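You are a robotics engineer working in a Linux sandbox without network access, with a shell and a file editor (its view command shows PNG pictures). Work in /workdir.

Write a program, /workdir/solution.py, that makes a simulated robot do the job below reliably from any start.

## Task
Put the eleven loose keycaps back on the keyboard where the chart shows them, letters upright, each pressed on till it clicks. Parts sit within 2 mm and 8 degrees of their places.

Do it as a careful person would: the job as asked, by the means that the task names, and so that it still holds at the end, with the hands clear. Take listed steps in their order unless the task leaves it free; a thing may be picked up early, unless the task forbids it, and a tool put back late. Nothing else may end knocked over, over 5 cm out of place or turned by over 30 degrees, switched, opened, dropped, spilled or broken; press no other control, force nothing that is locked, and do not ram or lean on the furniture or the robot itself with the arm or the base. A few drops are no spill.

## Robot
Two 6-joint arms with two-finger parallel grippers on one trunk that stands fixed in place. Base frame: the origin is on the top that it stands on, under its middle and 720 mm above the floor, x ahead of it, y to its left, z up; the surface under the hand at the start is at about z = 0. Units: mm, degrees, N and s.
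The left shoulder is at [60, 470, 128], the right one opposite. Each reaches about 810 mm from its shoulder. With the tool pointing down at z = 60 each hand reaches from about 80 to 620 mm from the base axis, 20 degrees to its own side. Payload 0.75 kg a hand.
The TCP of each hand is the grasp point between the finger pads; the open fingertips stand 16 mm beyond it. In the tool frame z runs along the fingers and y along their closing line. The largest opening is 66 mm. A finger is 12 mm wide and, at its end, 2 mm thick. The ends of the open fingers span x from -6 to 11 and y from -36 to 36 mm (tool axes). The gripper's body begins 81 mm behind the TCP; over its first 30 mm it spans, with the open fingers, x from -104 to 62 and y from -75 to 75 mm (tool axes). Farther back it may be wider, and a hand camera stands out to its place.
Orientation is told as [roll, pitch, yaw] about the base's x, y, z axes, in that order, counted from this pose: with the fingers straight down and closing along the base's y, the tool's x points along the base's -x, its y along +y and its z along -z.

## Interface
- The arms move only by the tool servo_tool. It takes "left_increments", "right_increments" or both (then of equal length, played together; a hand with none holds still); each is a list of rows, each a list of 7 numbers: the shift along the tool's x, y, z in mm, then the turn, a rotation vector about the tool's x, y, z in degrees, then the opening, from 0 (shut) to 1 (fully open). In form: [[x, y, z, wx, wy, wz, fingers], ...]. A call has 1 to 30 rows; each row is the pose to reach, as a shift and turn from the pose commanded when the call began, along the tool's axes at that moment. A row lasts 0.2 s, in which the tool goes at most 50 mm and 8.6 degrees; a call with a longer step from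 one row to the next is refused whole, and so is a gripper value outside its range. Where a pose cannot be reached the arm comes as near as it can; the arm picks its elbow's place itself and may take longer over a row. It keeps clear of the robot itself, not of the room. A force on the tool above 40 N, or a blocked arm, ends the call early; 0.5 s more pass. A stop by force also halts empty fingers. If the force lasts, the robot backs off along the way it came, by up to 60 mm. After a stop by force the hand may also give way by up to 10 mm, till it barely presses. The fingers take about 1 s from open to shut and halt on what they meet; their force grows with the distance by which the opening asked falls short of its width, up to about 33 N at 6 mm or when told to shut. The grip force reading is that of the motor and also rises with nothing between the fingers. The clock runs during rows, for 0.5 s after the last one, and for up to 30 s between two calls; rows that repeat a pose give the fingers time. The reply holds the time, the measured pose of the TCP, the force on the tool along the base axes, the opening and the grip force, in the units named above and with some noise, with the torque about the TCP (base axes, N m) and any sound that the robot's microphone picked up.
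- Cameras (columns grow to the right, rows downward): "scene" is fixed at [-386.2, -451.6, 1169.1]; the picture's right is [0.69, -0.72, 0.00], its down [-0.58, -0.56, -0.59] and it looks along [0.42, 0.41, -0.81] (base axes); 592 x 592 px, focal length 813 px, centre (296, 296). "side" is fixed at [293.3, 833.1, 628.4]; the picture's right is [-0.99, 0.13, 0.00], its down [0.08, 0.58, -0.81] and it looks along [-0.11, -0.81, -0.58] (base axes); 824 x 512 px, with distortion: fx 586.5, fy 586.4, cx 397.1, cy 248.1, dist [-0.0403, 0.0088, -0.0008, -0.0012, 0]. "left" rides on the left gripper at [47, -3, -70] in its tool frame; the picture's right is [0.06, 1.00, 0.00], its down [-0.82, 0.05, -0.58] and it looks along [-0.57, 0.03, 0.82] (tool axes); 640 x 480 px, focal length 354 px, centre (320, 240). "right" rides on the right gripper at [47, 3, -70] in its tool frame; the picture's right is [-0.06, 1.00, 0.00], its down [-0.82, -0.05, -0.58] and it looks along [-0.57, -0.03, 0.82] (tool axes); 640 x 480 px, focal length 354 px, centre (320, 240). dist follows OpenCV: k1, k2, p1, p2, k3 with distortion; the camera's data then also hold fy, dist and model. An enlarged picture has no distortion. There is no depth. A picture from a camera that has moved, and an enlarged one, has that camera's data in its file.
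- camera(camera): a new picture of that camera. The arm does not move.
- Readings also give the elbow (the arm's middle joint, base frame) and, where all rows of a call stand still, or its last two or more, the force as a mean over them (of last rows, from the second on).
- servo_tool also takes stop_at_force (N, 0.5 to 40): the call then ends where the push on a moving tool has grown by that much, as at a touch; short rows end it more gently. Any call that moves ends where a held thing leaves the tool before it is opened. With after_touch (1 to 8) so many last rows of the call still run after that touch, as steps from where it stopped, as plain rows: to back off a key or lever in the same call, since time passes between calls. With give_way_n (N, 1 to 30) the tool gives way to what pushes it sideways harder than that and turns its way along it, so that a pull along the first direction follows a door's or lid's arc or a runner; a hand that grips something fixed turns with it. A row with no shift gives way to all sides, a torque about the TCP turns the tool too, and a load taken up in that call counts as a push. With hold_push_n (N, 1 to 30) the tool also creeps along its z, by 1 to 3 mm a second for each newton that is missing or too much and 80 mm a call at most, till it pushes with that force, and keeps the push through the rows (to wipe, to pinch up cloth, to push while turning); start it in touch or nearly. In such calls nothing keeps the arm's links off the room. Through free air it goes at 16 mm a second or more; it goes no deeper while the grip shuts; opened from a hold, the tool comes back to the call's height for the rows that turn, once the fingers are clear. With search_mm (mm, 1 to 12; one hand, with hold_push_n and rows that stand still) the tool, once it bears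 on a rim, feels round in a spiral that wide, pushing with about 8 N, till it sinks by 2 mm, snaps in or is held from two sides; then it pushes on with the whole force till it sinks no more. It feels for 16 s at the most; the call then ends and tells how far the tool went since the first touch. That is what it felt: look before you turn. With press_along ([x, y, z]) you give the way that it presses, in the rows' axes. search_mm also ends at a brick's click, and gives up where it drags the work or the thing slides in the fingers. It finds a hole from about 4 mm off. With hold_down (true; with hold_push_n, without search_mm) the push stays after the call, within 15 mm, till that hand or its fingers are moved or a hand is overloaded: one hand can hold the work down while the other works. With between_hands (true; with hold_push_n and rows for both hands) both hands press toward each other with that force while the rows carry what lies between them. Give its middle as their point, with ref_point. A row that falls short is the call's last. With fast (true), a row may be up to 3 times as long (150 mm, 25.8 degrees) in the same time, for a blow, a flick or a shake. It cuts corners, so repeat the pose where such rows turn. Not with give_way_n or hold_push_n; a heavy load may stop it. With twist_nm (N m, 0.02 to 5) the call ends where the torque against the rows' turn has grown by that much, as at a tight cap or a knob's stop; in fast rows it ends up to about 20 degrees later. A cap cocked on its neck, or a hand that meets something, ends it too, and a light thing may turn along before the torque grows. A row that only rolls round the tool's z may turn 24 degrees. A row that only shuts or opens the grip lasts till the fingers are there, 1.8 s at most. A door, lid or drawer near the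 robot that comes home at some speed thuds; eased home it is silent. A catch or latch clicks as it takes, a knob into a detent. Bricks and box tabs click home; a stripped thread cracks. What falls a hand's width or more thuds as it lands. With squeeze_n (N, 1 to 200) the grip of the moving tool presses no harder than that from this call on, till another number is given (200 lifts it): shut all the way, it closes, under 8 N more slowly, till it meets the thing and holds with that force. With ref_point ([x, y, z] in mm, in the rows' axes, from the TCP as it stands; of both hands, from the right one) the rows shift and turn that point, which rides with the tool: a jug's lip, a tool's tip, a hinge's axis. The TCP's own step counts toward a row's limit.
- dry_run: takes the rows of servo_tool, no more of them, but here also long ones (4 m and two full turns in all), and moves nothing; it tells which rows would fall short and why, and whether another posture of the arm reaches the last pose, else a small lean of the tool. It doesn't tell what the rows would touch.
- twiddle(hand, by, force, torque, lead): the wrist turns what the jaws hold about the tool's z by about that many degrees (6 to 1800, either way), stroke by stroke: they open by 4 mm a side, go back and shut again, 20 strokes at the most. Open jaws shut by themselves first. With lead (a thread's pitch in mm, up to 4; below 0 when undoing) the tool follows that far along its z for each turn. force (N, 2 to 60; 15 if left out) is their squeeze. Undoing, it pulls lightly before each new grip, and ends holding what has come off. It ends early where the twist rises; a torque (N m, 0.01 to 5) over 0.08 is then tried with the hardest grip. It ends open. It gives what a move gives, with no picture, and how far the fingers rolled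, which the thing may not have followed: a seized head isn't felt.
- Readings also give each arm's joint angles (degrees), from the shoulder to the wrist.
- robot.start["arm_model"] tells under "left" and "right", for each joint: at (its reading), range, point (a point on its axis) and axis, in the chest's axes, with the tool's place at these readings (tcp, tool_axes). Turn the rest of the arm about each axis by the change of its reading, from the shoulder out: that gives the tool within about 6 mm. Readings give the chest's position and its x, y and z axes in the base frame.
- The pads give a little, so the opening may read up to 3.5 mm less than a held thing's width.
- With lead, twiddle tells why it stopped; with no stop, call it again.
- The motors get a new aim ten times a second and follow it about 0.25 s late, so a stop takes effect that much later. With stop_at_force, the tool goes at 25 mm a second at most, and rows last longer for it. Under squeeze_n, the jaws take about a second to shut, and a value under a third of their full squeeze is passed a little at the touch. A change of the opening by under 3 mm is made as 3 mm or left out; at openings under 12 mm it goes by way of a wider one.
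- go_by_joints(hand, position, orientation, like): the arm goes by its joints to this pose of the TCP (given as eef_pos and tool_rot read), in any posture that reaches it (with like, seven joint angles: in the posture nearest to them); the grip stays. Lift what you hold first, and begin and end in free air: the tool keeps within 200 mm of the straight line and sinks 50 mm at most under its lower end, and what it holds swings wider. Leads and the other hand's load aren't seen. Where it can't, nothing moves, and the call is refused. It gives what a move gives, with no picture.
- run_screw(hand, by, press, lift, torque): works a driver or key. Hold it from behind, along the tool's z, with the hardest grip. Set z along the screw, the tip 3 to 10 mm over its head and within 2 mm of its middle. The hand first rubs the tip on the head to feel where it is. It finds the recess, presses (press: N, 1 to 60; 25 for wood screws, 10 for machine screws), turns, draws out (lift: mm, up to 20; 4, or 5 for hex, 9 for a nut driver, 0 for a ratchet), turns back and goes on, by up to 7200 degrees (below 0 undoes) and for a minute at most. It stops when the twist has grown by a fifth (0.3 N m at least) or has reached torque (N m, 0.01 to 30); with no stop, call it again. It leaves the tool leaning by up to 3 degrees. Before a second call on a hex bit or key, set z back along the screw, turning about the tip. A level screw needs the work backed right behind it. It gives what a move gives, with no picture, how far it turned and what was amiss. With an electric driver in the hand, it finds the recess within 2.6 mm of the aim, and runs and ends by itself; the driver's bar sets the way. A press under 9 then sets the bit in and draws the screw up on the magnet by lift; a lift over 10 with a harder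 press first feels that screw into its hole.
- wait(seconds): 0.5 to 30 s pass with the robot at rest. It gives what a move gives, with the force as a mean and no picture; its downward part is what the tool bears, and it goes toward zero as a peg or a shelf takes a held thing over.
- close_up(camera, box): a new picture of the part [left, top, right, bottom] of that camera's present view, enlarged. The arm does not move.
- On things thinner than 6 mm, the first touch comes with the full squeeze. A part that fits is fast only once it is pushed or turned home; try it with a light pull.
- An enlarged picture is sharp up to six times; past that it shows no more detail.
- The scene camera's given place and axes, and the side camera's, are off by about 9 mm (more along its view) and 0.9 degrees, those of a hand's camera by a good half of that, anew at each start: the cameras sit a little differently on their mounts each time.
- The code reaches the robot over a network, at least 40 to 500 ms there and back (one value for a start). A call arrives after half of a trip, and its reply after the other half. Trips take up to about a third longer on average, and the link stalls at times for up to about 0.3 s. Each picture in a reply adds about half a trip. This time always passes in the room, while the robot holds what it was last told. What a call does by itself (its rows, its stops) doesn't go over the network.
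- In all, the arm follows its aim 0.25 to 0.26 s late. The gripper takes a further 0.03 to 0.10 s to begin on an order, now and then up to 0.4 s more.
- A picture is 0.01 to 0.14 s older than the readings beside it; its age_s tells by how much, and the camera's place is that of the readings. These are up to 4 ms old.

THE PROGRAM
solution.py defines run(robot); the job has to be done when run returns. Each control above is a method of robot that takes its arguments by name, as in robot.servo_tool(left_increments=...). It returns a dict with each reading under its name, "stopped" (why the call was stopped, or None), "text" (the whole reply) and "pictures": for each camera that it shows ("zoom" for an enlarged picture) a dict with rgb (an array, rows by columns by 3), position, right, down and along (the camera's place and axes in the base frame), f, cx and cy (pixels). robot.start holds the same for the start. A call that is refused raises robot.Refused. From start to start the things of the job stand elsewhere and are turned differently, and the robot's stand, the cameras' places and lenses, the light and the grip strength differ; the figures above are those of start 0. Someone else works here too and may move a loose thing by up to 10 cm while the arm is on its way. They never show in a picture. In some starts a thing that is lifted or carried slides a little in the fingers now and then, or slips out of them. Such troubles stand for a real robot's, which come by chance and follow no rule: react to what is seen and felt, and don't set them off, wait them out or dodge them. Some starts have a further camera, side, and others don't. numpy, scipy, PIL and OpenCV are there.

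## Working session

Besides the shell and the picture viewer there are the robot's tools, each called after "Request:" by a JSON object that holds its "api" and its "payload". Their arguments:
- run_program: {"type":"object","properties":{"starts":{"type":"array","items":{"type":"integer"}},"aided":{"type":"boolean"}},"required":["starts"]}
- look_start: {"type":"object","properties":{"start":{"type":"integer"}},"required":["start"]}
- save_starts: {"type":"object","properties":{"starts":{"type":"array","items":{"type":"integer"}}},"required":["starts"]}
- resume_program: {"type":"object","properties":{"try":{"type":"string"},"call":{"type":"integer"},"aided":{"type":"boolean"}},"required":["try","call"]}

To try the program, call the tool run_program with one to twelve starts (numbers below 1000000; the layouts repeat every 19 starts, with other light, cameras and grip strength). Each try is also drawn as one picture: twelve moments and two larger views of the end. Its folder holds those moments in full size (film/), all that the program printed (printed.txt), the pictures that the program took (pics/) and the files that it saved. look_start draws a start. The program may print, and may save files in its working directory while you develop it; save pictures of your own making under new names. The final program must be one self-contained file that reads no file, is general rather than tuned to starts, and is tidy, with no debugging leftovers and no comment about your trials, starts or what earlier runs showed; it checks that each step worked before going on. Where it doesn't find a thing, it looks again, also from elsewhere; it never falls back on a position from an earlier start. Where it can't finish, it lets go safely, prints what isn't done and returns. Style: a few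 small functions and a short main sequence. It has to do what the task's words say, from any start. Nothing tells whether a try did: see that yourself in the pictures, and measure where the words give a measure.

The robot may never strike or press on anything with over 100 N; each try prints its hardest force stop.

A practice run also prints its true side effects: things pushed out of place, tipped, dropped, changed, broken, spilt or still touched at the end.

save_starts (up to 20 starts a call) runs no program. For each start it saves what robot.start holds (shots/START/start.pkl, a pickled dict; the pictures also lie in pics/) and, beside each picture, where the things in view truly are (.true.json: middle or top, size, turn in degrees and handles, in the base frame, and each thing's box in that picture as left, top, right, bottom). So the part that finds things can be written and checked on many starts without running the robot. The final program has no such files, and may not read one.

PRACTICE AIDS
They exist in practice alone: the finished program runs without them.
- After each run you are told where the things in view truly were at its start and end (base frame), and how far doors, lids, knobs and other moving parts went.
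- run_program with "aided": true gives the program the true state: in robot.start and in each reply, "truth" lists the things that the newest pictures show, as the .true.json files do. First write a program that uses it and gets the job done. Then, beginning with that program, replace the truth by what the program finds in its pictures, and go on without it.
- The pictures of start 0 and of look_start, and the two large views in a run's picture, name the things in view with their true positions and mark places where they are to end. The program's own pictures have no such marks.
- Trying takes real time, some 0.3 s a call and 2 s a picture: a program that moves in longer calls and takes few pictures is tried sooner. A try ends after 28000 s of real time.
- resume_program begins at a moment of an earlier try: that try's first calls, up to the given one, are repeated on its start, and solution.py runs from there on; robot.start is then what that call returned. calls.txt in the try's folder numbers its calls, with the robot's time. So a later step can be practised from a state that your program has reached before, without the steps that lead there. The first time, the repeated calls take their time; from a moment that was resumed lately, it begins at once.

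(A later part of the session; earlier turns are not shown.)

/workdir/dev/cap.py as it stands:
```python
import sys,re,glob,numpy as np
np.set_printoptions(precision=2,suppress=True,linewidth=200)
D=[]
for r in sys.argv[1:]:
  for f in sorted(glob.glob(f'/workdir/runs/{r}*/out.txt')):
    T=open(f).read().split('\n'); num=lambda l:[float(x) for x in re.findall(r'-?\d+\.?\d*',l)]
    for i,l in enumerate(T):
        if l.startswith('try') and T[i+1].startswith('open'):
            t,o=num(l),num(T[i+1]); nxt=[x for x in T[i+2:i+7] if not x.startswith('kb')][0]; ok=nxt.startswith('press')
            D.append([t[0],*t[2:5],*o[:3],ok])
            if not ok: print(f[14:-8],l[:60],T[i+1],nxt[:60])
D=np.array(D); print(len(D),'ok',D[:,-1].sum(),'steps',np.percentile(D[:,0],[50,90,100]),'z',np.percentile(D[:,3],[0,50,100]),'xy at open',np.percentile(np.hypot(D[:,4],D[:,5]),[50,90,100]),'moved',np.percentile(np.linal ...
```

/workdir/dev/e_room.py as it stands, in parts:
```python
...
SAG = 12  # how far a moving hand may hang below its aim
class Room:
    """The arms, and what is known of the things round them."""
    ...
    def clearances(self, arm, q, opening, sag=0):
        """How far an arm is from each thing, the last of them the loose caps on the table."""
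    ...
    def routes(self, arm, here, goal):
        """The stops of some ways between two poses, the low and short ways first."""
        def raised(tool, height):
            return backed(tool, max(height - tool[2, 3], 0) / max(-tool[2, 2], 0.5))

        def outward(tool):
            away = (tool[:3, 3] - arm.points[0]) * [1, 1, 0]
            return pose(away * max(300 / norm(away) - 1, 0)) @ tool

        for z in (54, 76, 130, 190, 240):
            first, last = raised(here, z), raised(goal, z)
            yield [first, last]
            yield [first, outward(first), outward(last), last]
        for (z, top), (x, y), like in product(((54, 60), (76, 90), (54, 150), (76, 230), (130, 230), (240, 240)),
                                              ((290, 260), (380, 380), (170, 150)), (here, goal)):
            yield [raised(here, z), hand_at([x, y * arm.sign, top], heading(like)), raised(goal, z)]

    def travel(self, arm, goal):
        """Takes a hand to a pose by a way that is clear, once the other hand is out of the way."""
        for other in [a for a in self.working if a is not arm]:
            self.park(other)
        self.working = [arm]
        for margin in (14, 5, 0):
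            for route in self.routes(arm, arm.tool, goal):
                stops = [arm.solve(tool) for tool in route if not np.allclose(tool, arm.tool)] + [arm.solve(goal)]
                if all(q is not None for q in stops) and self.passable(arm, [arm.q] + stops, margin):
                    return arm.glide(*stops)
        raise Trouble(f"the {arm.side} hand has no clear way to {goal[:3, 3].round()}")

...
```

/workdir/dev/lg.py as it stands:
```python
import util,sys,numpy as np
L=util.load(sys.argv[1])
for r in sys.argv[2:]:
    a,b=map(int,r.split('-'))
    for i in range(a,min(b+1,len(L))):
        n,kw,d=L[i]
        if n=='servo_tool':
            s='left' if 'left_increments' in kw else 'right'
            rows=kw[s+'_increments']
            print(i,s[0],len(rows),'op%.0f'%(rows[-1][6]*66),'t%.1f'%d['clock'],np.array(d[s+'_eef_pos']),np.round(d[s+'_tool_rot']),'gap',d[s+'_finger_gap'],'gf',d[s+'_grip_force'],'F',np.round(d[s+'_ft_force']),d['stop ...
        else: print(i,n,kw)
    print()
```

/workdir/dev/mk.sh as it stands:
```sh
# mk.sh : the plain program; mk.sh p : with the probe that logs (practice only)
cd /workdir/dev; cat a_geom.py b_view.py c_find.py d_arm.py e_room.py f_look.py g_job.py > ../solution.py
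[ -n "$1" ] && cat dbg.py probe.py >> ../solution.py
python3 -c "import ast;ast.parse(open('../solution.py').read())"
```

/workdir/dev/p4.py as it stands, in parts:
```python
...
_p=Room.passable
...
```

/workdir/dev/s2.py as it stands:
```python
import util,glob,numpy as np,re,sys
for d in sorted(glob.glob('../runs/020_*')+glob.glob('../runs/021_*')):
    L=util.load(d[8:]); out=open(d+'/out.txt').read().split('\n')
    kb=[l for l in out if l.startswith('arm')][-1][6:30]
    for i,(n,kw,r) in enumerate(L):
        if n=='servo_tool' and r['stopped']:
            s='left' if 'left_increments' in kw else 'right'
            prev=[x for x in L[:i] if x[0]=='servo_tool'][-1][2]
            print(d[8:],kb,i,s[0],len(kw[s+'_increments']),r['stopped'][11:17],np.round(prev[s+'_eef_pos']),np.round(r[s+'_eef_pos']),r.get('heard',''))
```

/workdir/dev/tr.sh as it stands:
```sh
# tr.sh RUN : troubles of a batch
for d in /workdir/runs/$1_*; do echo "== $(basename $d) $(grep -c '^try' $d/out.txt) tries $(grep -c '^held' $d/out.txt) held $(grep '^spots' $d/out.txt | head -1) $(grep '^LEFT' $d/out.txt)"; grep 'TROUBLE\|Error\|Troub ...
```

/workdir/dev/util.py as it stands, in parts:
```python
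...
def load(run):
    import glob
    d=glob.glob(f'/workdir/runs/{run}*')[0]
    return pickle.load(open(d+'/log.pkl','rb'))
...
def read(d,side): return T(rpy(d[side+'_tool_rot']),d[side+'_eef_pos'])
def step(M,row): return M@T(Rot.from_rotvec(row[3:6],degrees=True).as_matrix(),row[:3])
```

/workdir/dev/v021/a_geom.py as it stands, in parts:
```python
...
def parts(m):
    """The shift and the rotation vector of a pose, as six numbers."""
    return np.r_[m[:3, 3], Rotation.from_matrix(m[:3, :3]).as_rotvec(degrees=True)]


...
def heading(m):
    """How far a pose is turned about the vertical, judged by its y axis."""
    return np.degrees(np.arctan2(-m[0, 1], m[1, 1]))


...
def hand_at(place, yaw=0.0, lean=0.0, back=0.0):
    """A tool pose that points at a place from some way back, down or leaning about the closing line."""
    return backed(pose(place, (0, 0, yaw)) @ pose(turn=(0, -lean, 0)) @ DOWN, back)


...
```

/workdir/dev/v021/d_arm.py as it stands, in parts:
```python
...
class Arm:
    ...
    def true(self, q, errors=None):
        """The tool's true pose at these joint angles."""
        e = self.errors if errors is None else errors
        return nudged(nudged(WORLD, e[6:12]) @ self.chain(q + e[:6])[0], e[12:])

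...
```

Request:
{"api": "run_program", "payload": {"starts": [122,118,127,129,120,126,130,131]}}

```text
start 122: the program ran to its end; ended at 672 s after 497 calls; force stops 0; side effects: none; picture: runs/022_start122/film.png
truly, at the start (base frame, mm): keycap middle [203.0, -239.0, 5.0], turned -40.0 degrees; keycap middle [420.0, 359.0, 5.0], turned -40.0 degrees; keycap middle [110.0, 344.0, 5.0], turned 72.0 degrees; keycap middle [252.0, -157.0, 5.0], turned -116.0 degrees; keycap middle [333.0, -158.0, 5.0], turned -38.0 degrees; keycap middle [333.0, 263.0, 5.0], turned -134.0 degrees; keycap middle [146.0, -327.0, 5.0], turned -103.0 degrees; keycap middle [200.0, 300.0, 5.0], turned -64.0 degrees; keycap middle [63.0, 129.0, 5.0], turned 144.0 degrees; keycap middle [307.0, -204.0, 5.0], turned 90.0 degrees; keycap middle [78.0, -35.0, 5.0], turned -130.0 degrees; layout chart middle [484.0, 51.0, 89.0], turned -81.0 degrees; keyboard middle [242.0, 40.0, 16.0], turned -90.0 degrees
truly, at the end (base frame, mm): keycap middle [261.0, 145.0, 27.0], turned -90.0 degrees; keycap middle [261.0, 107.0, 27.0], turned -90.0 degrees; keycap middle [261.0, 88.0, 27.0], turned -89.0 degrees; keycap middle [261.0, 50.0, 27.0], turned -93.0 degrees; keycap middle [261.0, -27.0, 27.0], turned -90.0 degrees; keycap middle [242.0, 140.0, 27.0], turned -91.0 degrees; keycap middle [242.0, 83.0, 27.0], turned -93.0 degrees; keycap middle [242.0, 64.0, 27.0], turned -90.0 degrees; keycap middle [242.0, 7.0, 27.0], turned -91.0 degrees; keycap middle [223.0, 92.0, 27.0], turned -90.0 degrees; keycap middle [223.0, 54.0, 27.0], turned -89.0 degrees; layout chart middle [484.0, 51.0, 89.0], turned -81.0 degrees; keyboard middle [242.0, 40.0, 16.0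], turned -90.0 degrees

start 118: the program ran to its end; ended at 693 s after 484 calls; force stops 0; side effects: none; picture: runs/022_start118/film.png
truly, at the start (base frame, mm): keycap middle [71.0, -182.0, 5.0], turned -27.0 degrees; keycap middle [254.0, 379.0, 5.0], turned -135.0 degrees; keycap middle [136.0, 335.0, 5.0], turned -114.0 degrees; keycap middle [78.0, -65.0, 5.0], turned 86.0 degrees; keycap middle [335.0, -299.0, 5.0], turned -128.0 degrees; keycap middle [319.0, 283.0, 5.0], turned -164.0 degrees; keycap middle [141.0, -309.0, 5.0], turned -135.0 degrees; keycap middle [71.0, 250.0, 5.0], turned 100.0 degrees; keycap middle [119.0, 227.0, 5.0], turned -104.0 degrees; keycap middle [267.0, -288.0, 5.0], turned 68.0 degrees; keycap middle [52.0, -134.0, 5.0], turned -77.0 degrees; layout chart middle [388.0, 3.0, 89.0], turned -102.0 degrees; keyboard middle [192.0, 40.0, 16.0], turned -90.0 degrees
truly, at the end (base frame, mm): keycap middle [211.0, 145.0, 27.0], turned -89.0 degrees; keycap middle [211.0, 107.0, 27.0], turned -90.0 degrees; keycap middle [211.0, 88.0, 27.0], turned -89.0 degrees; keycap middle [211.0, 50.0, 27.0], turned -91.0 degrees; keycap middle [211.0, -27.0, 27.0], turned -91.0 degrees; keycap middle [192.0, 140.0, 27.0], turned -90.0 degrees; keycap middle [192.0, 83.0, 27.0], turned -89.0 degrees; keycap middle [192.0, 64.0, 27.0], turned -90.0 degrees; keycap middle [192.0, 7.0, 27.0], turned -90.0 degrees; keycap middle [173.0, 92.0, 27.0], turned -89.0 degrees; keycap middle [173.0, 54.0, 27.0], turned -90.0 degrees; layout chart middle [388.0, 3.0, 89.0], turned -102.0 degrees; keyboard middle [192.0, 40.0, 16.0], turned -90.0 degrees

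start 127: the program ran to its end; ended at 754 s after 537 calls; force stops 0; side effects: none; picture: runs/022_start127/film.png
truly, at the start (base frame, mm): keycap middle [237.0, -296.0, 5.0], turned -154.0 degrees; keycap middle [264.0, 340.0, 5.0], turned 156.0 degrees; keycap middle [130.0, 341.0, 5.0], turned -34.0 degrees; keycap middle [374.0, -202.0, 5.0], turned 29.0 degrees; keycap middle [244.0, -453.0, 5.0], turned -84.0 degrees; keycap middle [158.0, 169.0, 5.0], turned 82.0 degrees; keycap middle [162.0, -288.0, 5.0], turned 0.0 degrees; keycap middle [207.0, 349.0, 5.0], turned -177.0 degrees; keycap middle [90.0, 189.0, 5.0], turned 143.0 degrees; keycap middle [359.0, -271.0, 5.0], turned -32.0 degrees; keycap middle [116.0, -270.0, 5.0], turned 94.0 degrees; layout chart middle [450.0, 83.0, 89.0], turned -89.0 degrees
truly, at the end (base frame, mm): keycap middle [261.0, 95.0, 27.0], turned -90.0 degrees; keycap middle [261.0, 57.0, 27.0], turned -89.0 degrees; keycap middle [261.0, 38.0, 27.0], turned -92.0 degrees; keycap middle [261.0, 0.0, 27.0], turned -90.0 degrees; keycap middle [261.0, -77.0, 27.0], turned -90.0 degrees; keycap middle [242.0, 90.0, 27.0], turned -90.0 degrees; keycap middle [242.0, 33.0, 27.0], turned -90.0 degrees; keycap middle [242.0, 14.0, 27.0], turned -90.0 degrees; keycap middle [242.0, -43.0, 27.0], turned -90.0 degrees; keycap middle [223.0, 42.0, 27.0], turned -90.0 degrees; keycap middle [223.0, 4.0, 27.0], turned -89.0 degrees; layout chart middle [450.0, 83.0, 89.0], turned -89.0 degrees; keyboard middle [242.0, -10.0, 16.0], turned -90.0 degrees

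start 129: the program ran to its end; ended at 1051 s after 616 calls; force stops 0; side effects: none; picture: runs/022_start129/film.png
truly, at the start (base frame, mm): keycap middle [61.0, -132.0, 5.0], turned -142.0 degrees; keycap middle [267.0, 375.0, 5.0], turned 134.0 degrees; keycap middle [227.0, 283.0, 5.0], turned -146.0 degrees; keycap middle [261.0, -169.0, 5.0], turned 116.0 degrees; keycap middle [218.0, -380.0, 5.0], turned -149.0 degrees; keycap middle [345.0, 311.0, 5.0], turned 168.0 degrees; keycap middle [87.0, -201.0, 5.0], turned 168.0 degrees; keycap middle [37.0, 209.0, 5.0], turned -120.0 degrees; keycap middle [134.0, 230.0, 5.0], turned -39.0 degrees; keycap middle [193.0, -242.0, 5.0], turned -121.0 degrees; keycap middle [151.0, -89.0, 5.0], turned 122.0 degrees; layout chart middle [429.0, 46.0, 89.0], turned -93.0 degrees; keyboard middle [242.0, 40.0, 16.0], turned -90.0 degrees
truly, at the end (base frame, mm): keycap middle [261.0, 145.0, 27.0], turned -86.0 degrees; keycap middle [261.0, 107.0, 27.0], turned -90.0 degrees; keycap middle [261.0, 88.0, 27.0], turned -93.0 degrees; keycap middle [261.0, 50.0, 27.0], turned -90.0 degrees; keycap middle [261.0, -27.0, 27.0], turned -90.0 degrees; keycap middle [242.0, 140.0, 27.0], turned -90.0 degrees; keycap middle [242.0, 83.0, 27.0], turned -91.0 degrees; keycap middle [242.0, 64.0, 27.0], turned -91.0 degrees; keycap middle [242.0, 7.0, 27.0], turned -90.0 degrees; keycap middle [223.0, 92.0, 27.0], turned -90.0 degrees; keycap middle [223.0, 54.0, 27.0], turned -90.0 degrees; layout chart middle [429.0, 46.0, 89.0], turned -93.0 degrees; keyboard middle [242.0, 40.0, 16.0], turned -90.0 degrees

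start 120: the program ran to its end; ended at 776 s after 539 calls; force stops 0; side effects: none; picture: runs/022_start120/film.png
truly, at the start (base frame, mm): keycap middle [133.0, -225.0, 5.0], turned 2.0 degrees; keycap middle [346.0, 278.0, 5.0], turned 166.0 degrees; keycap middle [267.0, 294.0, 5.0], turned 27.0 degrees; keycap middle [242.0, -233.0, 5.0], turned -113.0 degrees; keycap middle [340.0, -320.0, 5.0], turned -103.0 degrees; keycap middle [393.0, 317.0, 5.0], turned 168.0 degrees; keycap middle [297.0, -384.0, 5.0], turned -126.0 degrees; keycap middle [430.0, 230.0, 5.0], turned 151.0 degrees; keycap middle [276.0, 254.0, 5.0], turned 12.0 degrees; keycap middle [317.0, -267.0, 5.0], turned -179.0 degrees; keycap middle [238.0, -193.0, 5.0], turned -92.0 degrees; keyboard middle [292.0, -10.0, 16.0], turned -90.0 degrees; layout chart middle [513.0, -51.0, 89.0], turned -78.0 degrees
truly, at the end (base frame, mm): keycap middle [311.0, 95.0, 27.0], turned -90.0 degrees; keycap middle [311.0, 57.0, 27.0], turned -90.0 degrees; keycap middle [311.0, 38.0, 27.0], turned -90.0 degrees; keycap middle [311.0, 0.0, 27.0], turned -90.0 degrees; keycap middle [311.0, -77.0, 27.0], turned -86.0 degrees; keycap middle [292.0, 90.0, 27.0], turned -90.0 degrees; keycap middle [292.0, 33.0, 27.0], turned -88.0 degrees; keycap middle [292.0, 14.0, 27.0], turned -90.0 degrees; keycap middle [292.0, -43.0, 27.0], turned -90.0 degrees; keycap middle [273.0, 42.0, 27.0], turned -90.0 degrees; keycap middle [273.0, 4.0, 27.0], turned -90.0 degrees; layout chart middle [513.0, -51.0, 89.0], turned -78.0 degrees; keyboard middle [292.0, -10.0, 16.0], turned -90.0 degrees

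start 126: the program ran to its end; ended at 1109 s after 752 calls; force stops 0; side effects: none; picture: runs/022_start126/film.png
truly, at the start (base frame, mm): keycap middle [82.0, -273.0, 5.0], turned 82.0 degrees; keycap middle [520.0, 186.0, 5.0], turned -173.0 degrees; keycap middle [317.0, 326.0, 5.0], turned -131.0 degrees; keycap middle [384.0, -264.0, 5.0], turned -98.0 degrees; keycap middle [424.0, -395.0, 5.0], turned -76.0 degrees; keycap middle [404.0, 211.0, 5.0], turned 154.0 degrees; keycap middle [299.0, -391.0, 5.0], turned 27.0 degrees; keycap middle [166.0, 154.0, 5.0], turned 132.0 degrees; keycap middle [125.0, 0.0, 5.0], turned 43.0 degrees; keycap middle [355.0, -417.0, 5.0], turned 83.0 degrees; keycap middle [247.0, -135.0, 5.0], turned -79.0 degrees; keyboard middle [342.0, -60.0, 16.0], turned -90.0 degrees; layout chart middle [486.0, -63.0, 89.0], turned -89.0 degrees
truly, at the end (base frame, mm): keycap middle [361.0, 45.0, 27.0], turned -90.0 degrees; keycap middle [361.0, 7.0, 27.0], turned -90.0 degrees; keycap middle [361.0, -12.0, 27.0], turned -89.0 degrees; keycap middle [361.0, -50.0, 27.0], turned -90.0 degrees; keycap middle [361.0, -127.0, 27.0], turned -90.0 degrees; keycap middle [342.0, 40.0, 27.0], turned -90.0 degrees; keycap middle [342.0, -17.0, 27.0], turned -90.0 degrees; keycap middle [342.0, -36.0, 27.0], turned -88.0 degrees; keycap middle [342.0, -93.0, 27.0], turned -84.0 degrees; keycap middle [323.0, -8.0, 27.0], turned -91.0 degrees; keycap middle [323.0, -46.0, 27.0], turned -90.0 degrees; keyboard middle [342.0, -60.0, 16.0], turned -90.0 degrees; layout chart middle [486.0, -63.0, 89.0], turned -89.0 degrees

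start 130: the program ran to its end; ended at 773 s after 570 calls; force stops 0; side effects: none; picture: runs/022_start130/film.png
truly, at the start (base frame, mm): keycap middle [119.0, -81.0, 5.0], turned -68.0 degrees; keycap middle [337.0, 478.0, 5.0], turned 70.0 degrees; keycap middle [212.0, 260.0, 5.0], turned 31.0 degrees; keycap middle [293.0, -177.0, 5.0], turned -67.0 degrees; keycap middle [627.0, -278.0, 5.0], turned -37.0 degrees; keycap middle [429.0, 364.0, 5.0], turned -106.0 degrees; keycap middle [386.0, -257.0, 5.0], turned -73.0 degrees; keycap middle [368.0, 252.0, 5.0], turned -154.0 degrees; keycap middle [196.0, 207.0, 5.0], turned -165.0 degrees; keycap middle [414.0, -160.0, 5.0], turned -89.0 degrees; keycap middle [119.0, -36.0, 5.0], turned -117.0 degrees; keyboard middle [342.0, 40.0, 16.0], turned -90.0 degrees; layout chart middle [575.0, 5.0, 89.0], turned -95.0 degrees
truly, at the end (base frame, mm): keycap middle [361.0, 145.0, 27.0], turned -90.0 degrees; keycap middle [361.0, 107.0, 27.0], turned -90.0 degrees; keycap middle [361.0, 88.0, 27.0], turned -90.0 degrees; keycap middle [361.0, 50.0, 27.0], turned -90.0 degrees; keycap middle [361.0, -27.0, 27.0], turned -89.0 degrees; keycap middle [342.0, 140.0, 27.0], turned -90.0 degrees; keycap middle [342.0, 83.0, 27.0], turned -91.0 degrees; keycap middle [342.0, 64.0, 27.0], turned -90.0 degrees; keycap middle [342.0, 7.0, 27.0], turned -89.0 degrees; keycap middle [323.0, 93.0, 27.0], turned -90.0 degrees; keycap middle [323.0, 54.0, 27.0], turned -90.0 degrees; keyboard middle [342.0, 40.0, 16.0], turned -90.0 degrees

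start 131: the program ran to its end; ended at 884 s after 679 calls; force stops 0; side effects: none; picture: runs/022_start131/film.png
truly, at the start (base frame, mm): keycap middle [334.0, -211.0, 5.0], turned -56.0 degrees; keycap middle [447.0, 362.0, 5.0], turned 111.0 degrees; keycap middle [157.0, 320.0, 5.0], turned 44.0 degrees; keycap middle [341.0, -158.0, 5.0], turned -70.0 degrees; keycap middle [341.0, -401.0, 5.0], turned 4.0 degrees; keycap middle [457.0, 168.0, 5.0], turned -43.0 degrees; keycap middle [437.0, -183.0, 5.0], turned 35.0 degrees; keycap middle [425.0, 265.0, 5.0], turned 102.0 degrees; keycap middle [257.0, 201.0, 5.0], turned 99.0 degrees; keycap middle [427.0, -290.0, 5.0], turned -176.0 degrees; keycap middle [174.0, -74.0, 5.0], turned 22.0 degrees; keyboard middle [342.0, 40.0, 16.0], turned -90.0 degrees; layout chart middle [576.0, 72.0, 89.0], turned -86.0 degrees
truly, at the end (base frame, mm): keycap middle [361.0, 145.0, 27.0], turned -89.0 degrees; keycap middle [361.0, 107.0, 27.0], turned -90.0 degrees; keycap middle [361.0, 88.0, 27.0], turned -91.0 degrees; keycap middle [361.0, 50.0, 27.0], turned -90.0 degrees; keycap middle [361.0, -27.0, 27.0], turned -90.0 degrees; keycap middle [342.0, 140.0, 27.0], turned -90.0 degrees; keycap middle [342.0, 83.0, 27.0], turned -90.0 degrees; keycap middle [342.0, 64.0, 27.0], turned -91.0 degrees; keycap middle [342.0, 7.0, 27.0], turned -89.0 degrees; keycap middle [323.0, 93.0, 27.0], turned -91.0 degrees; keycap middle [323.0, 54.0, 27.0], turned -90.0 degrees; keyboard middle [342.0, 40.0, 16.0], turned -90.0 degrees
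```

```bash
cd /workdir/dev; sh tr.sh 022 120 12; sed -i 's/020_\*.)+glob.glob(.\.\.\/runs\/021_/022_*\x27)+glob.glob(\x27..\/runs\/023_/' s2.py; python3 s2.py; python3 cap.py 022 | tail -5; grep -h '^check' ../runs/022*/out.txt | awk '{print $(NF-2)}' | sort -n | tr '\n' ' '
```

```text
== 022_start118 11 tries 11 held spots 11 11 572 59 LEFT []
== 022_start120 11 tries 13 held spots 11 11 677 57 LEFT []
a cap is not where it was 285 [275. 279. 31.] 27.4
 4 (left hand): the held thing left the tool 311 [288. 252. 68.] 0.0
== 022_start122 11 tries 11 held spots 11 11 619 59 LEFT []
== 022_start126 11 tries 15 held spots 11 11 723 64 LEFT []
 7 (left hand): the held thing left the tool 101 [349. 36. 66.] 0.0
 6 (right hand): the held thing left the tool 226 [374. -388. 137.] 0.0
a cap has turned in the fingers 249 [343. -18. 58.] 16.3
 8 (right hand): the held thing left the tool 341 [417. -269. 131.] 0.0
 2 (left hand): the held thing left the tool 603 [218. -72. 26.] 0.0
a cap does not sit well in the fingers 690 [219. -73. 25.] 14.5
== 022_start127 11 tries 11 held spots 11 11 632 55 LEFT []
== 022_start129 12 tries 12 held spots 11 11 628 57 LEFT []
a cap does not sit on its stem 169 [265. 49. 75.] 20.4
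a cap does not sit well in the fingers 335 [152. -90. 31.] 14.4
 1 (right hand): the held thing left the tool 337 [152. -89. 52.] 0.0
== 022_start130 11 tries 11 held spots 11 11 725 86 LEFT []
== 022_start131 12 tries 12 held spots 11 11 724 71 LEFT []
a cap does not sit on its stem 437 [360. 87. 74.] 20.2
a cap does not sit well in the fingers 540 [424. 262. 31.] 14.4
022_start120 [296.34 -9.54 -89.84] [0 310 l 17 row 4  [259. 305.  29.] [281. 262.  71.] 
022_start120 [296.34 -9.54 -89.84] [0 450 l 16 row 4  [270. 267.  29.] [295. 209.  71.] 
022_start126 [340.98 -60.16 -89.95] [ 100 l 8 row 7  [225. -45.  22.] [356.  37.  64.] 
022_start126 [340.98 -60.16 -89.95] [ 225 r 30 row 6  [ 352. -417.   31.] [ 372. -386.  136.] thud
022_start126 [340.98 -60.16 -89.95] [ 340 r 14 row 8  [ 428. -393.   29.] [ 422. -266.  130.] thud
022_start126 [340.98 -60.16 -89.95] [ 602 l 2 row 2  [223. -76.  19.] [222. -76.  25.] 
022_start129 [244.86 40.42 -89.84] [0 336 r 7 row 1  [147. -95.  50.] [147. -94.  53.] 
022_start129 try 5 0 [-0.55 -0.5 13.05 0.12 0.14 0.21] [3.1 7.3 -0.5] open [-1.04 -0.24 13.54] 20.4 TROUBLE a cap does not sit on its stem 169 [265. 49. 75.] 20
022_start131 try 16 0 [0.13 -1.15 12.45 -0.09 0.05 -0.19] [2.7 -4.4 -1.8] open [-0.15 -1.39 12.86] 20.2 TROUBLE a cap does not sit on its stem 437 [360. 87. 74.] 20
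90 ok 88.0 steps [ 4.   9.1 16. ] z [ 4.89 10.5  13.16] xy at open [0.8  1.64 2.59] moved [0.9  2.48 6.18]
0.0 0.01 0.02 0.03 0.04 0.05 0.05 0.05 0.05 0.05 0.06 0.06 0.06 0.07 0.08 0.08 0.09 0.09 0.1 0.11 0.69 0.77 
```

```bash
cd /workdir/dev; cat > s3.py <<'E'
import util,glob,numpy as np,re,sys
from util import *
for d in sorted(glob.glob(f'../runs/{sys.argv[1]}_*')):
    L=util.load(d[8:]); cmd={s:read(L[0][2],s) for s in ('left','right')}; S=[]; gap={'left':66,'right':66}
    for i,(n,kw,r) in enumerate(L):
        if n=='servo_tool':
            s='left' if 'left_increments' in kw else 'right'; rows=kw[s+'_increments']
            c0=cmd[s]; cmd[s]=step(c0,rows[-1])
            if len(rows)>4 and rows[-1][6]==0 and 6<gap[s]<19:
                S.append(max(step(c0,w)[2,3] for w in rows))
            gap[s]=r[s+'_finger_gap'] if rows[-1][6]==0 else 66
            if r['stopped']: cmd[s]=read(r,s)
    print(d[8:],*[int(x) for x in S])
E
python3 s3.py 021; python3 s3.py 022; grep -v '^kb\|^down\|^pinch' ../runs/022_start126/out.txt | sed -n 5,40p | cut -c1-120
```

```text
021_start100 59 68 73 83 68 71 68 81 80 83 72 70 72 70
021_start101 71 59 77 88 67 71 53 78 82 78 77 74 80 88
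021_start102 61 79 88 84 80 71 67 67 71 81 135 100 122 68
021_start103 75 71 64 81 73 71 69 73 75 47 71 61 48 81 132
021_start104 67 70 87 68 84 79 95 68 70 71 69 70 189 188 73
021_start105 98 78 84 93 81 73 72 78 71 81 151 72
021_start106 85 75 94 72 71 141 119 70 85 69 72 68 68 68 68 228 68
021_start107 50 78 69 68 131 69 152 80 75 47 67 67 83 65 61 49 37 67
021_start108 98 71 62 72 63 72 81 92 85 74 80 75 87 65 83 80 83
021_start109 75 86 69 86 70 87 70 70 69 69 70 71 72 68
021_start110 87 65 71 86 86 71 81 81 64 81 70 71 61 71 79 71 72 71
021_start111 87 73 74 86 73 80 73 103 72 79 77 86 73 73 73
022_start118 101 150 177 100 77 98 101 151 200 78 78 91 76 73 76
022_start120 90 65 81 85 81 90 86 81 91 81 81 153 86 82 85
022_start122 109 77 96 77 93 87 59 77 77 97 78 53 77 77 192
022_start126 57 74 78 149 80 151 84 74 53 76 131 94 65 77 81 67 64 79 58 52 55 37 151 131 76
022_start127 93 151 68 151 69 151 84 87 81 81 82 73 151 77 91
022_start129 73 76 89 88 89 77 76 67 76 92 54 87 79 86 88 67 70 38 76 77
022_start130 83 80 73 82 79 76 79 100 86 81 94 81 78 75 83
022_start131 80 72 83 73 76 72 79 73 72 77 87 87 72 73 76 74 75
spots 11 11 723 64
cap Q [79.88 -272.42 0.03 82.28] [1. 0.53] 67
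relay right [0. 10. 0.] [220. -50. -90.]  
take right 0
cap Q [218.2 -48.73 0.26 -89.44] [1. 0.53] 89
take left 90
held [-0.06 0.01 2.29 0.19] 17.2
TROUBLE stopped in row 7 (left hand): the held thing left the tool; the commanded pose is now the measured one 101 [349.
check  ?  None 0.0 0 109
spots 11 11 723 113
cap B [246.33 -134.84 0.69 -78.57] [1. 0.77] 115
take right 90
held [0.04 0.51 0.77 -0.44] 17.2
hold 0.0 17.2
try 4 0 [0.42 -0.6 10.44 -0.05 -0.25 -0.11] [-1.2 -2.1 1.1]
open [0.42 -0.5 10.34] 20.2
press B 14.5 1 146
cap K [124.57 0.57 0.74 42.95] [0.99 0.63] 149
take right 90
held [0.1 -0.51 -0.55 0.06] 15.8
hold 0.0 15.8
try 2 0 [-0.24 0.62 10.24 0.21 0.08 -0.13] [-0.1 -1.2 1.4]
open [-0.39 -0.61 8.82] 19.0
press K 8.5 1 178
cap Y [383.14 -264.48 0.79 -98.15] [1. 0.26] 180
take right -90
held [-0.09 1.26 -0.17 0.03] 16.1
hold 0.0 16.1
try 3 0 [0.46 0.33 10.4 0.12 0.18 -0.02] [-0.4 -0.8 0.8]
open [0.5 0.06 10.1 ] 19.1
press Y 15.0 1 212
cap C [355.25 -418.31 1.22 82.55] [1. 0.84] 214
take right 90
held [0.1 -0.21 -1.05 0.08] 15.5
TROUBLE stopped in row 6 (right hand): the held thing left the tool; the commanded pose is now the measured one 226 [374
check BKY ?  None 0.02 1 232
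```

```bash
cd /workdir/dev; cat > p7.py <<'E'
src=open('p4.py').read()
a,b=src.split("for n in map(int,sys.argv[3:]):")
exec(a)
H=[]
NM=['depth','wall','trunk','footL','footR','kb','chart','elbow','hand','tips']
def why(self,arm,stops,margin):
    path = np.concatenate([np.linspace(a, b, int(abs(b - a).max() / 4) + 2) for a, b in zip(stops, stops[1:])])
    gone = np.r_[0, np.cumsum(abs(np.diff(path, axis=0))[:, :3].max(1))][:, None] * margin / 16
    gaps = np.array([self.clearances(arm, q, arm.opening, SAG) for q in path])
    short=(np.minimum(np.minimum(gaps[0] + gone, gaps[-1] + gone[-1] - gone) - 3, margin)-gaps).max(0)
    return ','.join(f'{NM[i]}{short[i]:.0f}' for i in np.flatnonzero(short>=0))
LOGW=[]
def _q2(self,arm,stops,margin):
    r=_p(self,arm,stops,margin)
    if arm.opening==0:
        if r:
            top=max(arm.true(q)[2,3] for a,b in zip(stops,stops[1:]) for q in np.linspace(a,b,6)); H.append(top)
            if top>120 and VERB: print(' ',arm.side,parts(arm.tool)[:3].round(),round(heading(arm.tool)),'->',parts(arm.true(stops[-1]))[:3].round(),round(heading(arm.true(stops[-1]))),round(top),LOGW[:14])
            LOGW.clear()
        else: LOGW.append(why(self,arm,stops,margin))
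    return r
Room.passable=_q2
import os; VERB=os.environ.get('V')
exec("for n in map(int,sys.argv[3:]):"+b)
H=np.array(H); print(len(H),'>100',(H>100).sum(),'>120',(H>120).sum(),'>160',(H>160).sum())
E
V=1 python3 p7.py 4 all 12 13 > /tmp/p4a.txt 2>&1 & V=1 python3 p7.py 4 all 4 6 8 > /tmp/p4b.txt 2>&1; wait; cat /tmp/p4a.txt /tmp/p4b.txt
```

```text
  left [201. -53.  40.] -170 -> [310. 400. 235.] 0 235 []
  right [361.   7.  71.] 0 -> [ 310. -400.  235.] 0 235 []
  left [361. -12.  71.] 0 -> [310. 400. 235.] 0 235 []
  right [ 424. -394.   31.] 14 -> [ 361. -127.   71.] 0 133 ['kb4,chart29', 'kb4,chart29', 'chart24', 'chart24']
  right [ 361. -127.   71.] 0 -> [ 310. -400.  235.] 0 235 []
  left [405. 213.  31.] -116 -> [213. -50.  44.] 0 133 ['kb19,chart10', 'kb19,chart10', 'chart2', 'chart2']
  left [213. -50.  44.] 0 -> [310. 400. 235.] 0 235 []
  left [342.  40.  71.] 0 -> [310. 400. 235.] 0 235 []
  right [342. -17.  71.] 0 -> [ 310. -400.  235.] 0 235 []
  right [ 356. -417.   31.] 173 -> [323.  -8.  71.] 0 152 ['chart14', 'chart14', 'chart4', 'chart4']
12 21s max 6s over True -1.00 lanes missed 0 l l . . . l . . . . . {}
  right [120.  -0.  44.] 0 -> [ 310. -400.  235.] 0 235 []
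  left [120.   0.  31.] 0 -> [261.  95.  71.] 0 150 ['kb10', 'kb10', 'trunk0', 'trunk0', 'trunk3', 'trunk3', 'trunk3', 'trunk3', 'trunk3', 'trunk3', 'kb12', 'kb12', 'kb16,chart29', 'kb16,chart29']
  left [120.   0.  31.] 0 -> [261.  38.  71.] -90 150 ['kb10', 'kb10', 'trunk0', 'trunk0', 'trunk3', 'trunk3', 'trunk3', 'trunk3', 'trunk3', 'trunk3', 'kb12', 'kb12', 'kb16,chart28', 'kb16,chart30']
  left [261.  38.  71.] -90 -> [310. 400. 235.] 0 235 []
  right [261. -77.  71.] 0 -> [ 310. -400.  235.] 0 235 []
  left [242.  90.  71.] 0 -> [310. 400. 235.] 0 235 []
  right [127.  -0.  44.] 0 -> [ 310. -400.  235.] 0 235 []
  left [120.   0.  31.] 0 -> [242.  33.  71.] 0 150 ['kb5', 'kb5', 'trunk0', 'trunk0', 'trunk3', 'trunk3', 'trunk3', 'trunk3', 'trunk3', 'trunk3', 'kb12', 'kb12', 'kb16,chart28', 'kb16,chart28']
  left [242. -43.  71.] 0 -> [310. 400. 235.] 0 235 []
  right [127.  -0.  44.] 0 -> [ 310. -400.  235.] 0 235 []
  left [120.   0.  31.] 0 -> [223.   4.  71.] -90 150 ['kb3', 'kb3', 'trunk0', 'trunk0', 'trunk3', 'trunk3', 'trunk3', 'trunk3', 'trunk3', 'trunk3', 'kb12', 'kb12', 'kb16,chart28', 'kb16,chart30']
13 23s max 5s over True -1.00 lanes missed 0 m . l . . . l . . . l {}
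43 >100 21 >120 21 >160 14
  right [95. 75. 44.] 0 -> [ 310. -400.  235.] 0 235 []
  left [211.  88.  71.] 0 -> [310. 400. 235.] 0 235 []
  right [109.  75.  42.] -180 -> [ 310. -400.  235.] 0 235 []
  left [211.  50.  71.] 90 -> [310. 400. 235.] 0 235 []
  right [ 335. -299.   31.] -38 -> [211. -27.  71.] 0 199 ['kb1,chart38', 'kb1,chart38', 'chart32', 'chart32', 'chart11', 'chart11', 'chart6', 'chart6', 'chart12', 'chart12', 'chart26', 'chart27', 'chart46', 'chart50']
  right [211. -27.  71.] 0 -> [ 310. -400.  235.] 0 235 []
  left [192. 140.  71.] 0 -> [310. 400. 235.] 0 235 []
  right [102.  75.  44.] 0 -> [ 310. -400.  235.] 0 235 []
  left [192.   7.  71.] 0 -> [310. 400. 235.] 0 235 []
4 46s max 10s over True -0.98 lanes missed 0 m . l l . . l . . . . {}
  right [170.  -0.  44.] 0 -> [ 310. -400.  235.] 0 235 []
  left [311.  38.  71.] 0 -> [310. 400. 235.] 0 235 []
  right [311. -77.  71.] 0 -> [ 310. -400.  235.] 0 235 []
  left [292.  90.  71.] 0 -> [310. 400. 235.] 0 235 []
  right [292.  33.  71.] 0 -> [ 310. -400.  235.] 0 235 []
  left [292. -43.  71.] 0 -> [310. 400. 235.] 0 235 []
6 9s max 3s over True -0.98 lanes missed 0 m . . . . . . . . . . {}
  right [120.  50.  44.] 0 -> [ 310. -400.  235.] 0 235 []
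  left [420. 359.  31.] 50 -> [261. 107.  71.] 0 190 ['kb2,chart32', 'kb2,chart32', 'chart23', 'chart23', 'chart6', 'chart6']
  left [261.  88.  71.] 90 -> [310. 400. 235.] 0 235 []
  right [261. -27.  71.] 0 -> [ 310. -400.  235.] 0 235 []
  left [242. 140.  71.] 0 -> [310. 400. 235.] 0 235 []
  right [134.  50.  42.] 0 -> [ 310. -400.  235.] 0 235 []
  left [242.   7.  71.] -90 -> [310. 400. 235.] 0 235 []
  right [134.  50.  42.] 0 -> [ 310. -400.  235.] 0 235 []
8 20s max 6s over True -0.98 lanes missed 0 m . l . . . l . . . l {}
63 >100 24 >120 23 >160 23
```

```bash
cd /workdir/dev; mkdir -p v022; cp [a-g]_*.py v022/; python3 - <<'E'
s=open('e_room.py').read()
old=s[s.index("        for z in (54, 76, 130, 190, 240):"):s.index("    def travel(")]
new='''        for z, top in ((54, 60), (76, 80), (100, 100), (130, 130), (54, 150), (190, 190), (76, 230), (240, 240)):
            first, last = raised(here, z), raised(goal, z)
            yield [first, last]
            yield [first, outward(first), outward(last), last]
            for (x, y), like in product(((290, 260), (170, 150), (380, 380)), (here, goal)):
                yield [first, hand_at([x, y * arm.sign, top], heading(like)), last]

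'''
s=s.replace(old,new).replace("* margin / 16","* margin / 30")
open('e_room.py','w').write(s)
s=open('p7.py').read().replace("margin / 16","margin / 30").replace("if arm.opening==0:","if arm.opening==0 and arm.true(stops[-1])[2,3]<200:")
open('p7.py','w').write(s)
E
V=1 python3 p7.py 4 all 12 13 3 10 11 15 16 0 1  > /tmp/p4a.txt 2>&1 & V=1 python3 p7.py 4 all 4 6 8 2 5 7 9 14 17 18 > /tmp/p4b.txt 2>&1; wait; cat /tmp/p4a.txt /tmp/p4b.txt
```

```text
12 19s max 5s over True -1.00 lanes missed 0 l l . . . l . . . . . {}
13 15s max 3s over True -1.00 lanes missed 0 m . l . . . l . . . l {}
3 11s max 2s over True -0.98 lanes missed 0 l . . . . . . . . . . {}
  left [511. 301.  31.] -63 -> [261. 107.  71.] 0 150 ['chart39', 'chart39', 'kb4,chart28', 'kb4,chart29', 'kb12,chart34', 'kb12,chart32', 'chart21', 'chart14', 'chart38', 'chart38', 'chart21', 'chart21', 'chart30', 'chart28']
10 16s max 6s over True -0.98 lanes missed 0 m . . . . . . . . . . {}
11 18s max 5s over True -0.98 lanes missed 0 m l . . l . . . . . . {}
15 25s max 6s over True -0.98 lanes missed 0 m . . . l . m . . m . {}
16 16s max 5s over True -0.94 lanes missed 0 . . . m l . m . . m . {}
0 16s max 3s over True -0.94 lanes missed 0 m . . m . . m . . m . {}
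1 13s max 2s over True -0.94 lanes missed 0 . . . m . . m . . m . {}
126 >100 1 >120 1 >160 0
  right [ 335. -299.   31.] -38 -> [211. -27.  71.] 0 139 ['chart38', 'chart38', 'chart26', 'chart27', 'kb6,chart27', 'kb5,chart28', 'chart46', 'chart50', 'chart32', 'chart32', 'chart19', 'chart21', 'chart21', 'chart18']
4 40s max 9s over True -0.98 lanes missed 0 m . l l . . l . . . . {}
6 8s max 2s over True -0.98 lanes missed 0 m . . . . . . . . . . {}
8 21s max 5s over True -0.98 lanes missed 0 m . l . . . l . . . l {}
2 13s max 2s over True -0.98 lanes missed 0 m . . m m m . . . m {}
5 14s max 2s over True -0.98 lanes missed 0 . . . m . . m . . m . {}
7 16s max 3s over True -0.98 lanes missed 0 m . . . . . . . . . . {}
9 13s max 2s over True -0.94 lanes missed 0 . . . m . . m . . m . {}
14 15s max 2s over True -0.94 lanes missed 0 . . . m . . m . . m . {}
17 15s max 2s over True -0.94 lanes missed 0 m . . m . . m . . m . {}
18 16s max 2s over True -0.98 lanes missed 0 m . . . . . m l . m . {}
141 >100 2 >120 1 >160 0
```

```bash
cd /workdir/dev; python3 lg.py 022_start131 529-539 | cut -c1-120;  python3 lg.py 022_start129 325-334 | cut -c1-120; python3 lg.py 022_start126 680-689 | cut -c1-120; python3 lg.py 021_start109 244-255 | cut -c1-120; grep -h -B3 'not sit well' ../runs/022_*/out.txt | cut -c1-100; grep -h '^pinch' ../runs/02[12]_*/out.txt | awk '{print int($2*2)/2}' | sort -n | uniq -c
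```

```text
529 close_up {'camera': 'left', 'box': [196, 64, 419, 231]}
530 l 3 op28 t700.0 [421.8 263.   28.4] [  -3.    3. -170.] gap 26.9 gf 0.0 F [-0.  0.  3.]   
531 close_up {'camera': 'left', 'box': [229, 113, 389, 233]}
532 l 1 op28 t701.2 [423.6 262.9  18.2] [  -3.    3. -170.] gap 26.9 gf 0.1 F [ 1. -0.  2.]   
533 l 1 op28 t702.2 [421.3 264.8  15.2] [  -3.    3. -170.] gap 26.9 gf 0.1 F [ 4. -4. -1.]   
534 l 1 op28 t703.1 [421.3 264.5  17.5] [  -3.    3. -170.] gap 26.9 gf 0.1 F [ 4. -2. -2.]   
535 l 1 op28 t704.0 [421.4 264.4  17.7] [  -3.    3. -170.] gap 26.9 gf 0.0 F [ 2. -2. -3.]   
536 l 1 op28 t704.9 [421.  263.4  18. ] [  -3.    3. -170.] gap 26.9 gf 0.0 F [ 1. -1. -2.]   
537 l 1 op0 t706.7 [420.4 262.1  19.6] [  -3.    3. -170.] gap 15.0 gf 5.4 F [ 0. -0.  1.]   {'squeeze_n': 8}
538 l 2 op0 t708.3 [419.3 262.4  28.6] [  -3.    2. -170.] gap 14.4 gf 9.2 F [ 1. -0. -3.]   
539 close_up {'camera': 'left', 'box': [213, 118, 406, 263]}

325 r 3 op28 t566.1 [148.3 -92.3  30.5] [  -1.   -1. -149.] gap 27.0 gf 0.1 F [-0.  1.  1.]   
326 r 1 op28 t567.2 [148.  -95.3  28.3] [  -1.   -1. -149.] gap 27.0 gf 0.1 F [ 2.  6. -2.]   
327 close_up {'camera': 'right', 'box': [256, 113, 427, 241]}
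328 r 2 op28 t569.3 [149.2 -94.   19.6] [  -1.   -1. -149.] gap 27.0 gf 0.1 F [-0.  1.  2.]   
329 r 1 op28 t570.4 [149.  -95.4  18.5] [  -1.   -1. -149.] gap 27.0 gf 0.1 F [-1. -2.  0.]   
330 r 1 op28 t571.5 [147.5 -95.3  17.8] [  -0.   -1. -149.] gap 27.0 gf 0.1 F [-1. -2.  0.]   
331 r 1 op28 t572.7 [147.2 -94.8  19.2] [  -1.   -1. -149.] gap 27.0 gf 0.1 F [ 0.  1. -2.]   
332 r 1 op0 t575.1 [147.4 -93.2  22. ] [  -1.   -0. -149.] gap 14.4 gf 7.1 F [ 1.  2. -0.]   {'squeeze_n': 8}
333 r 2 op0 t576.4 [146.9 -94.7  30.8] [  -1.   -1. -149.] gap 14.4 gf 7.0 F [ 1.  1. -5.]   
334 close_up {'camera': 'right', 'box': [245, 118, 449, 271]}

680 l 2 op28 t1012.4 [221.6 -77.1  45.4] [  1.   2. -92.] gap 28.0 gf 0.0 F [  4. -14.  -1.]   
681 close_up {'camera': 'left', 'box': [205, 53, 437, 227]}
682 l 4 op28 t1014.3 [221.4 -74.7  27.4] [  1.   2. -92.] gap 28.0 gf 0.0 F [  4. -12.  -1.]   
683 close_up {'camera': 'left', 'box': [241, 108, 402, 229]}
684 l 2 op28 t1015.9 [221.9 -73.6  16.6] [  1.   1. -92.] gap 28.0 gf 0.0 F [  4. -12.  -1.]   
685 l 2 op28 t1017.0 [222.6 -75.5  20.5] [  1.   1. -92.] gap 28.0 gf 0.1 F [-2. 10. -0.]   
686 l 1 op28 t1017.9 [222.5 -76.2  16.1] [  1.   2. -92.] gap 28.0 gf 0.1 F [-3. 11.  0.]   
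687 l 1 op0 t1019.7 [223.  -76.2  15.6] [  1.   1. -92.] gap 16.9 gf 7.8 F [-2.  4.  2.]   {'squeeze_n': 8}
688 l 2 op0 t1021.3 [223.1 -75.   23.3] [  1.   2. -92.] gap 14.5 gf 5.5 F [ 1. -6. -2.]   
689 close_up {'camera': 'left', 'box': [221, 108, 418, 255]}

244 l 1 op28 t371.3 [227.1  48.7  51.2] [-1. -0.  1.] gap 37.2 gf 0.2 F [ 0. -1.  2.]   
245 close_up {'camera': 'left', 'box': [204, 72, 435, 246]}
246 l 3 op28 t373.0 [227.   49.4  31.2] [-1. -0.  1.] gap 28.2 gf 0.0 F [ 1. -1.  2.]   
247 close_up {'camera': 'left', 'box': [233, 123, 399, 248]}
248 l 2 op28 t374.6 [225.4  49.8  18.8] [-0.  0.  0.] gap 28.2 gf 0.1 F [ 0. -1.  2.]   
249 l 1 op28 t375.5 [226.1  48.8  17.5] [-1.  0.  1.] gap 28.2 gf 0.1 F [ 1. -1.  2.]   
250 l 1 op28 t376.5 [226.3  50.4  18. ] [-0. -0.  1.] gap 28.2 gf 0.0 F [ 3. -6. -2.]   
251 l 1 op28 t377.4 [226.1  50.9  19. ] [-0. -0.  1.] gap 28.2 gf 0.0 F [ 0.  1. -3.]   
252 l 1 op28 t378.4 [226.5  48.3  21. ] [-1. -0.  1.] gap 28.2 gf 0.1 F [ 0. -1. -2.]   
253 l 1 op0 t380.4 [226.7  46.7  22.1] [-1. -0.  1.] gap 14.5 gf 9.0 F [-1. -2.  0.]   {'squeeze_n': 8}
254 l 2 op0 t381.6 [225.3  47.9  29.9] [-1. -0.  1.] gap 14.5 gf 9.1 F [-0. -0. -4.]   
255 close_up {'camera': 'left', 'box': [217, 133, 420, 286]}

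take left 90
down 4 [-0.58 0.25 0.71] [-2.9 10.6 0. ]
pinch 14.5
TROUBLE a cap does not sit well in the fingers 690 [219. -73. 25.] 14.5
--
take right 90
down 5 [-0.89 0.15 0.29] [0. 1.2 -2.4]
pinch 14.4
TROUBLE a cap does not sit well in the fingers 335 [152. -90. 31.] 14.4
--
take left 90
down 6 [-0.26 -0.27 -0.48] [1.2 -0.8 -2.4]
pinch 14.4
TROUBLE a cap does not sit well in the fingers 540 [424. 262. 31.] 14.4
     11 0
      2 8.5
      2 13.5
      5 14
      9 14.5
      9 15
     14 15.5
     17 16
     90 16.5
    167 17
      2 17.5
      1 24
```

```bash
cd /workdir/dev; sh mk.sh p
```

```text
(no output)
```

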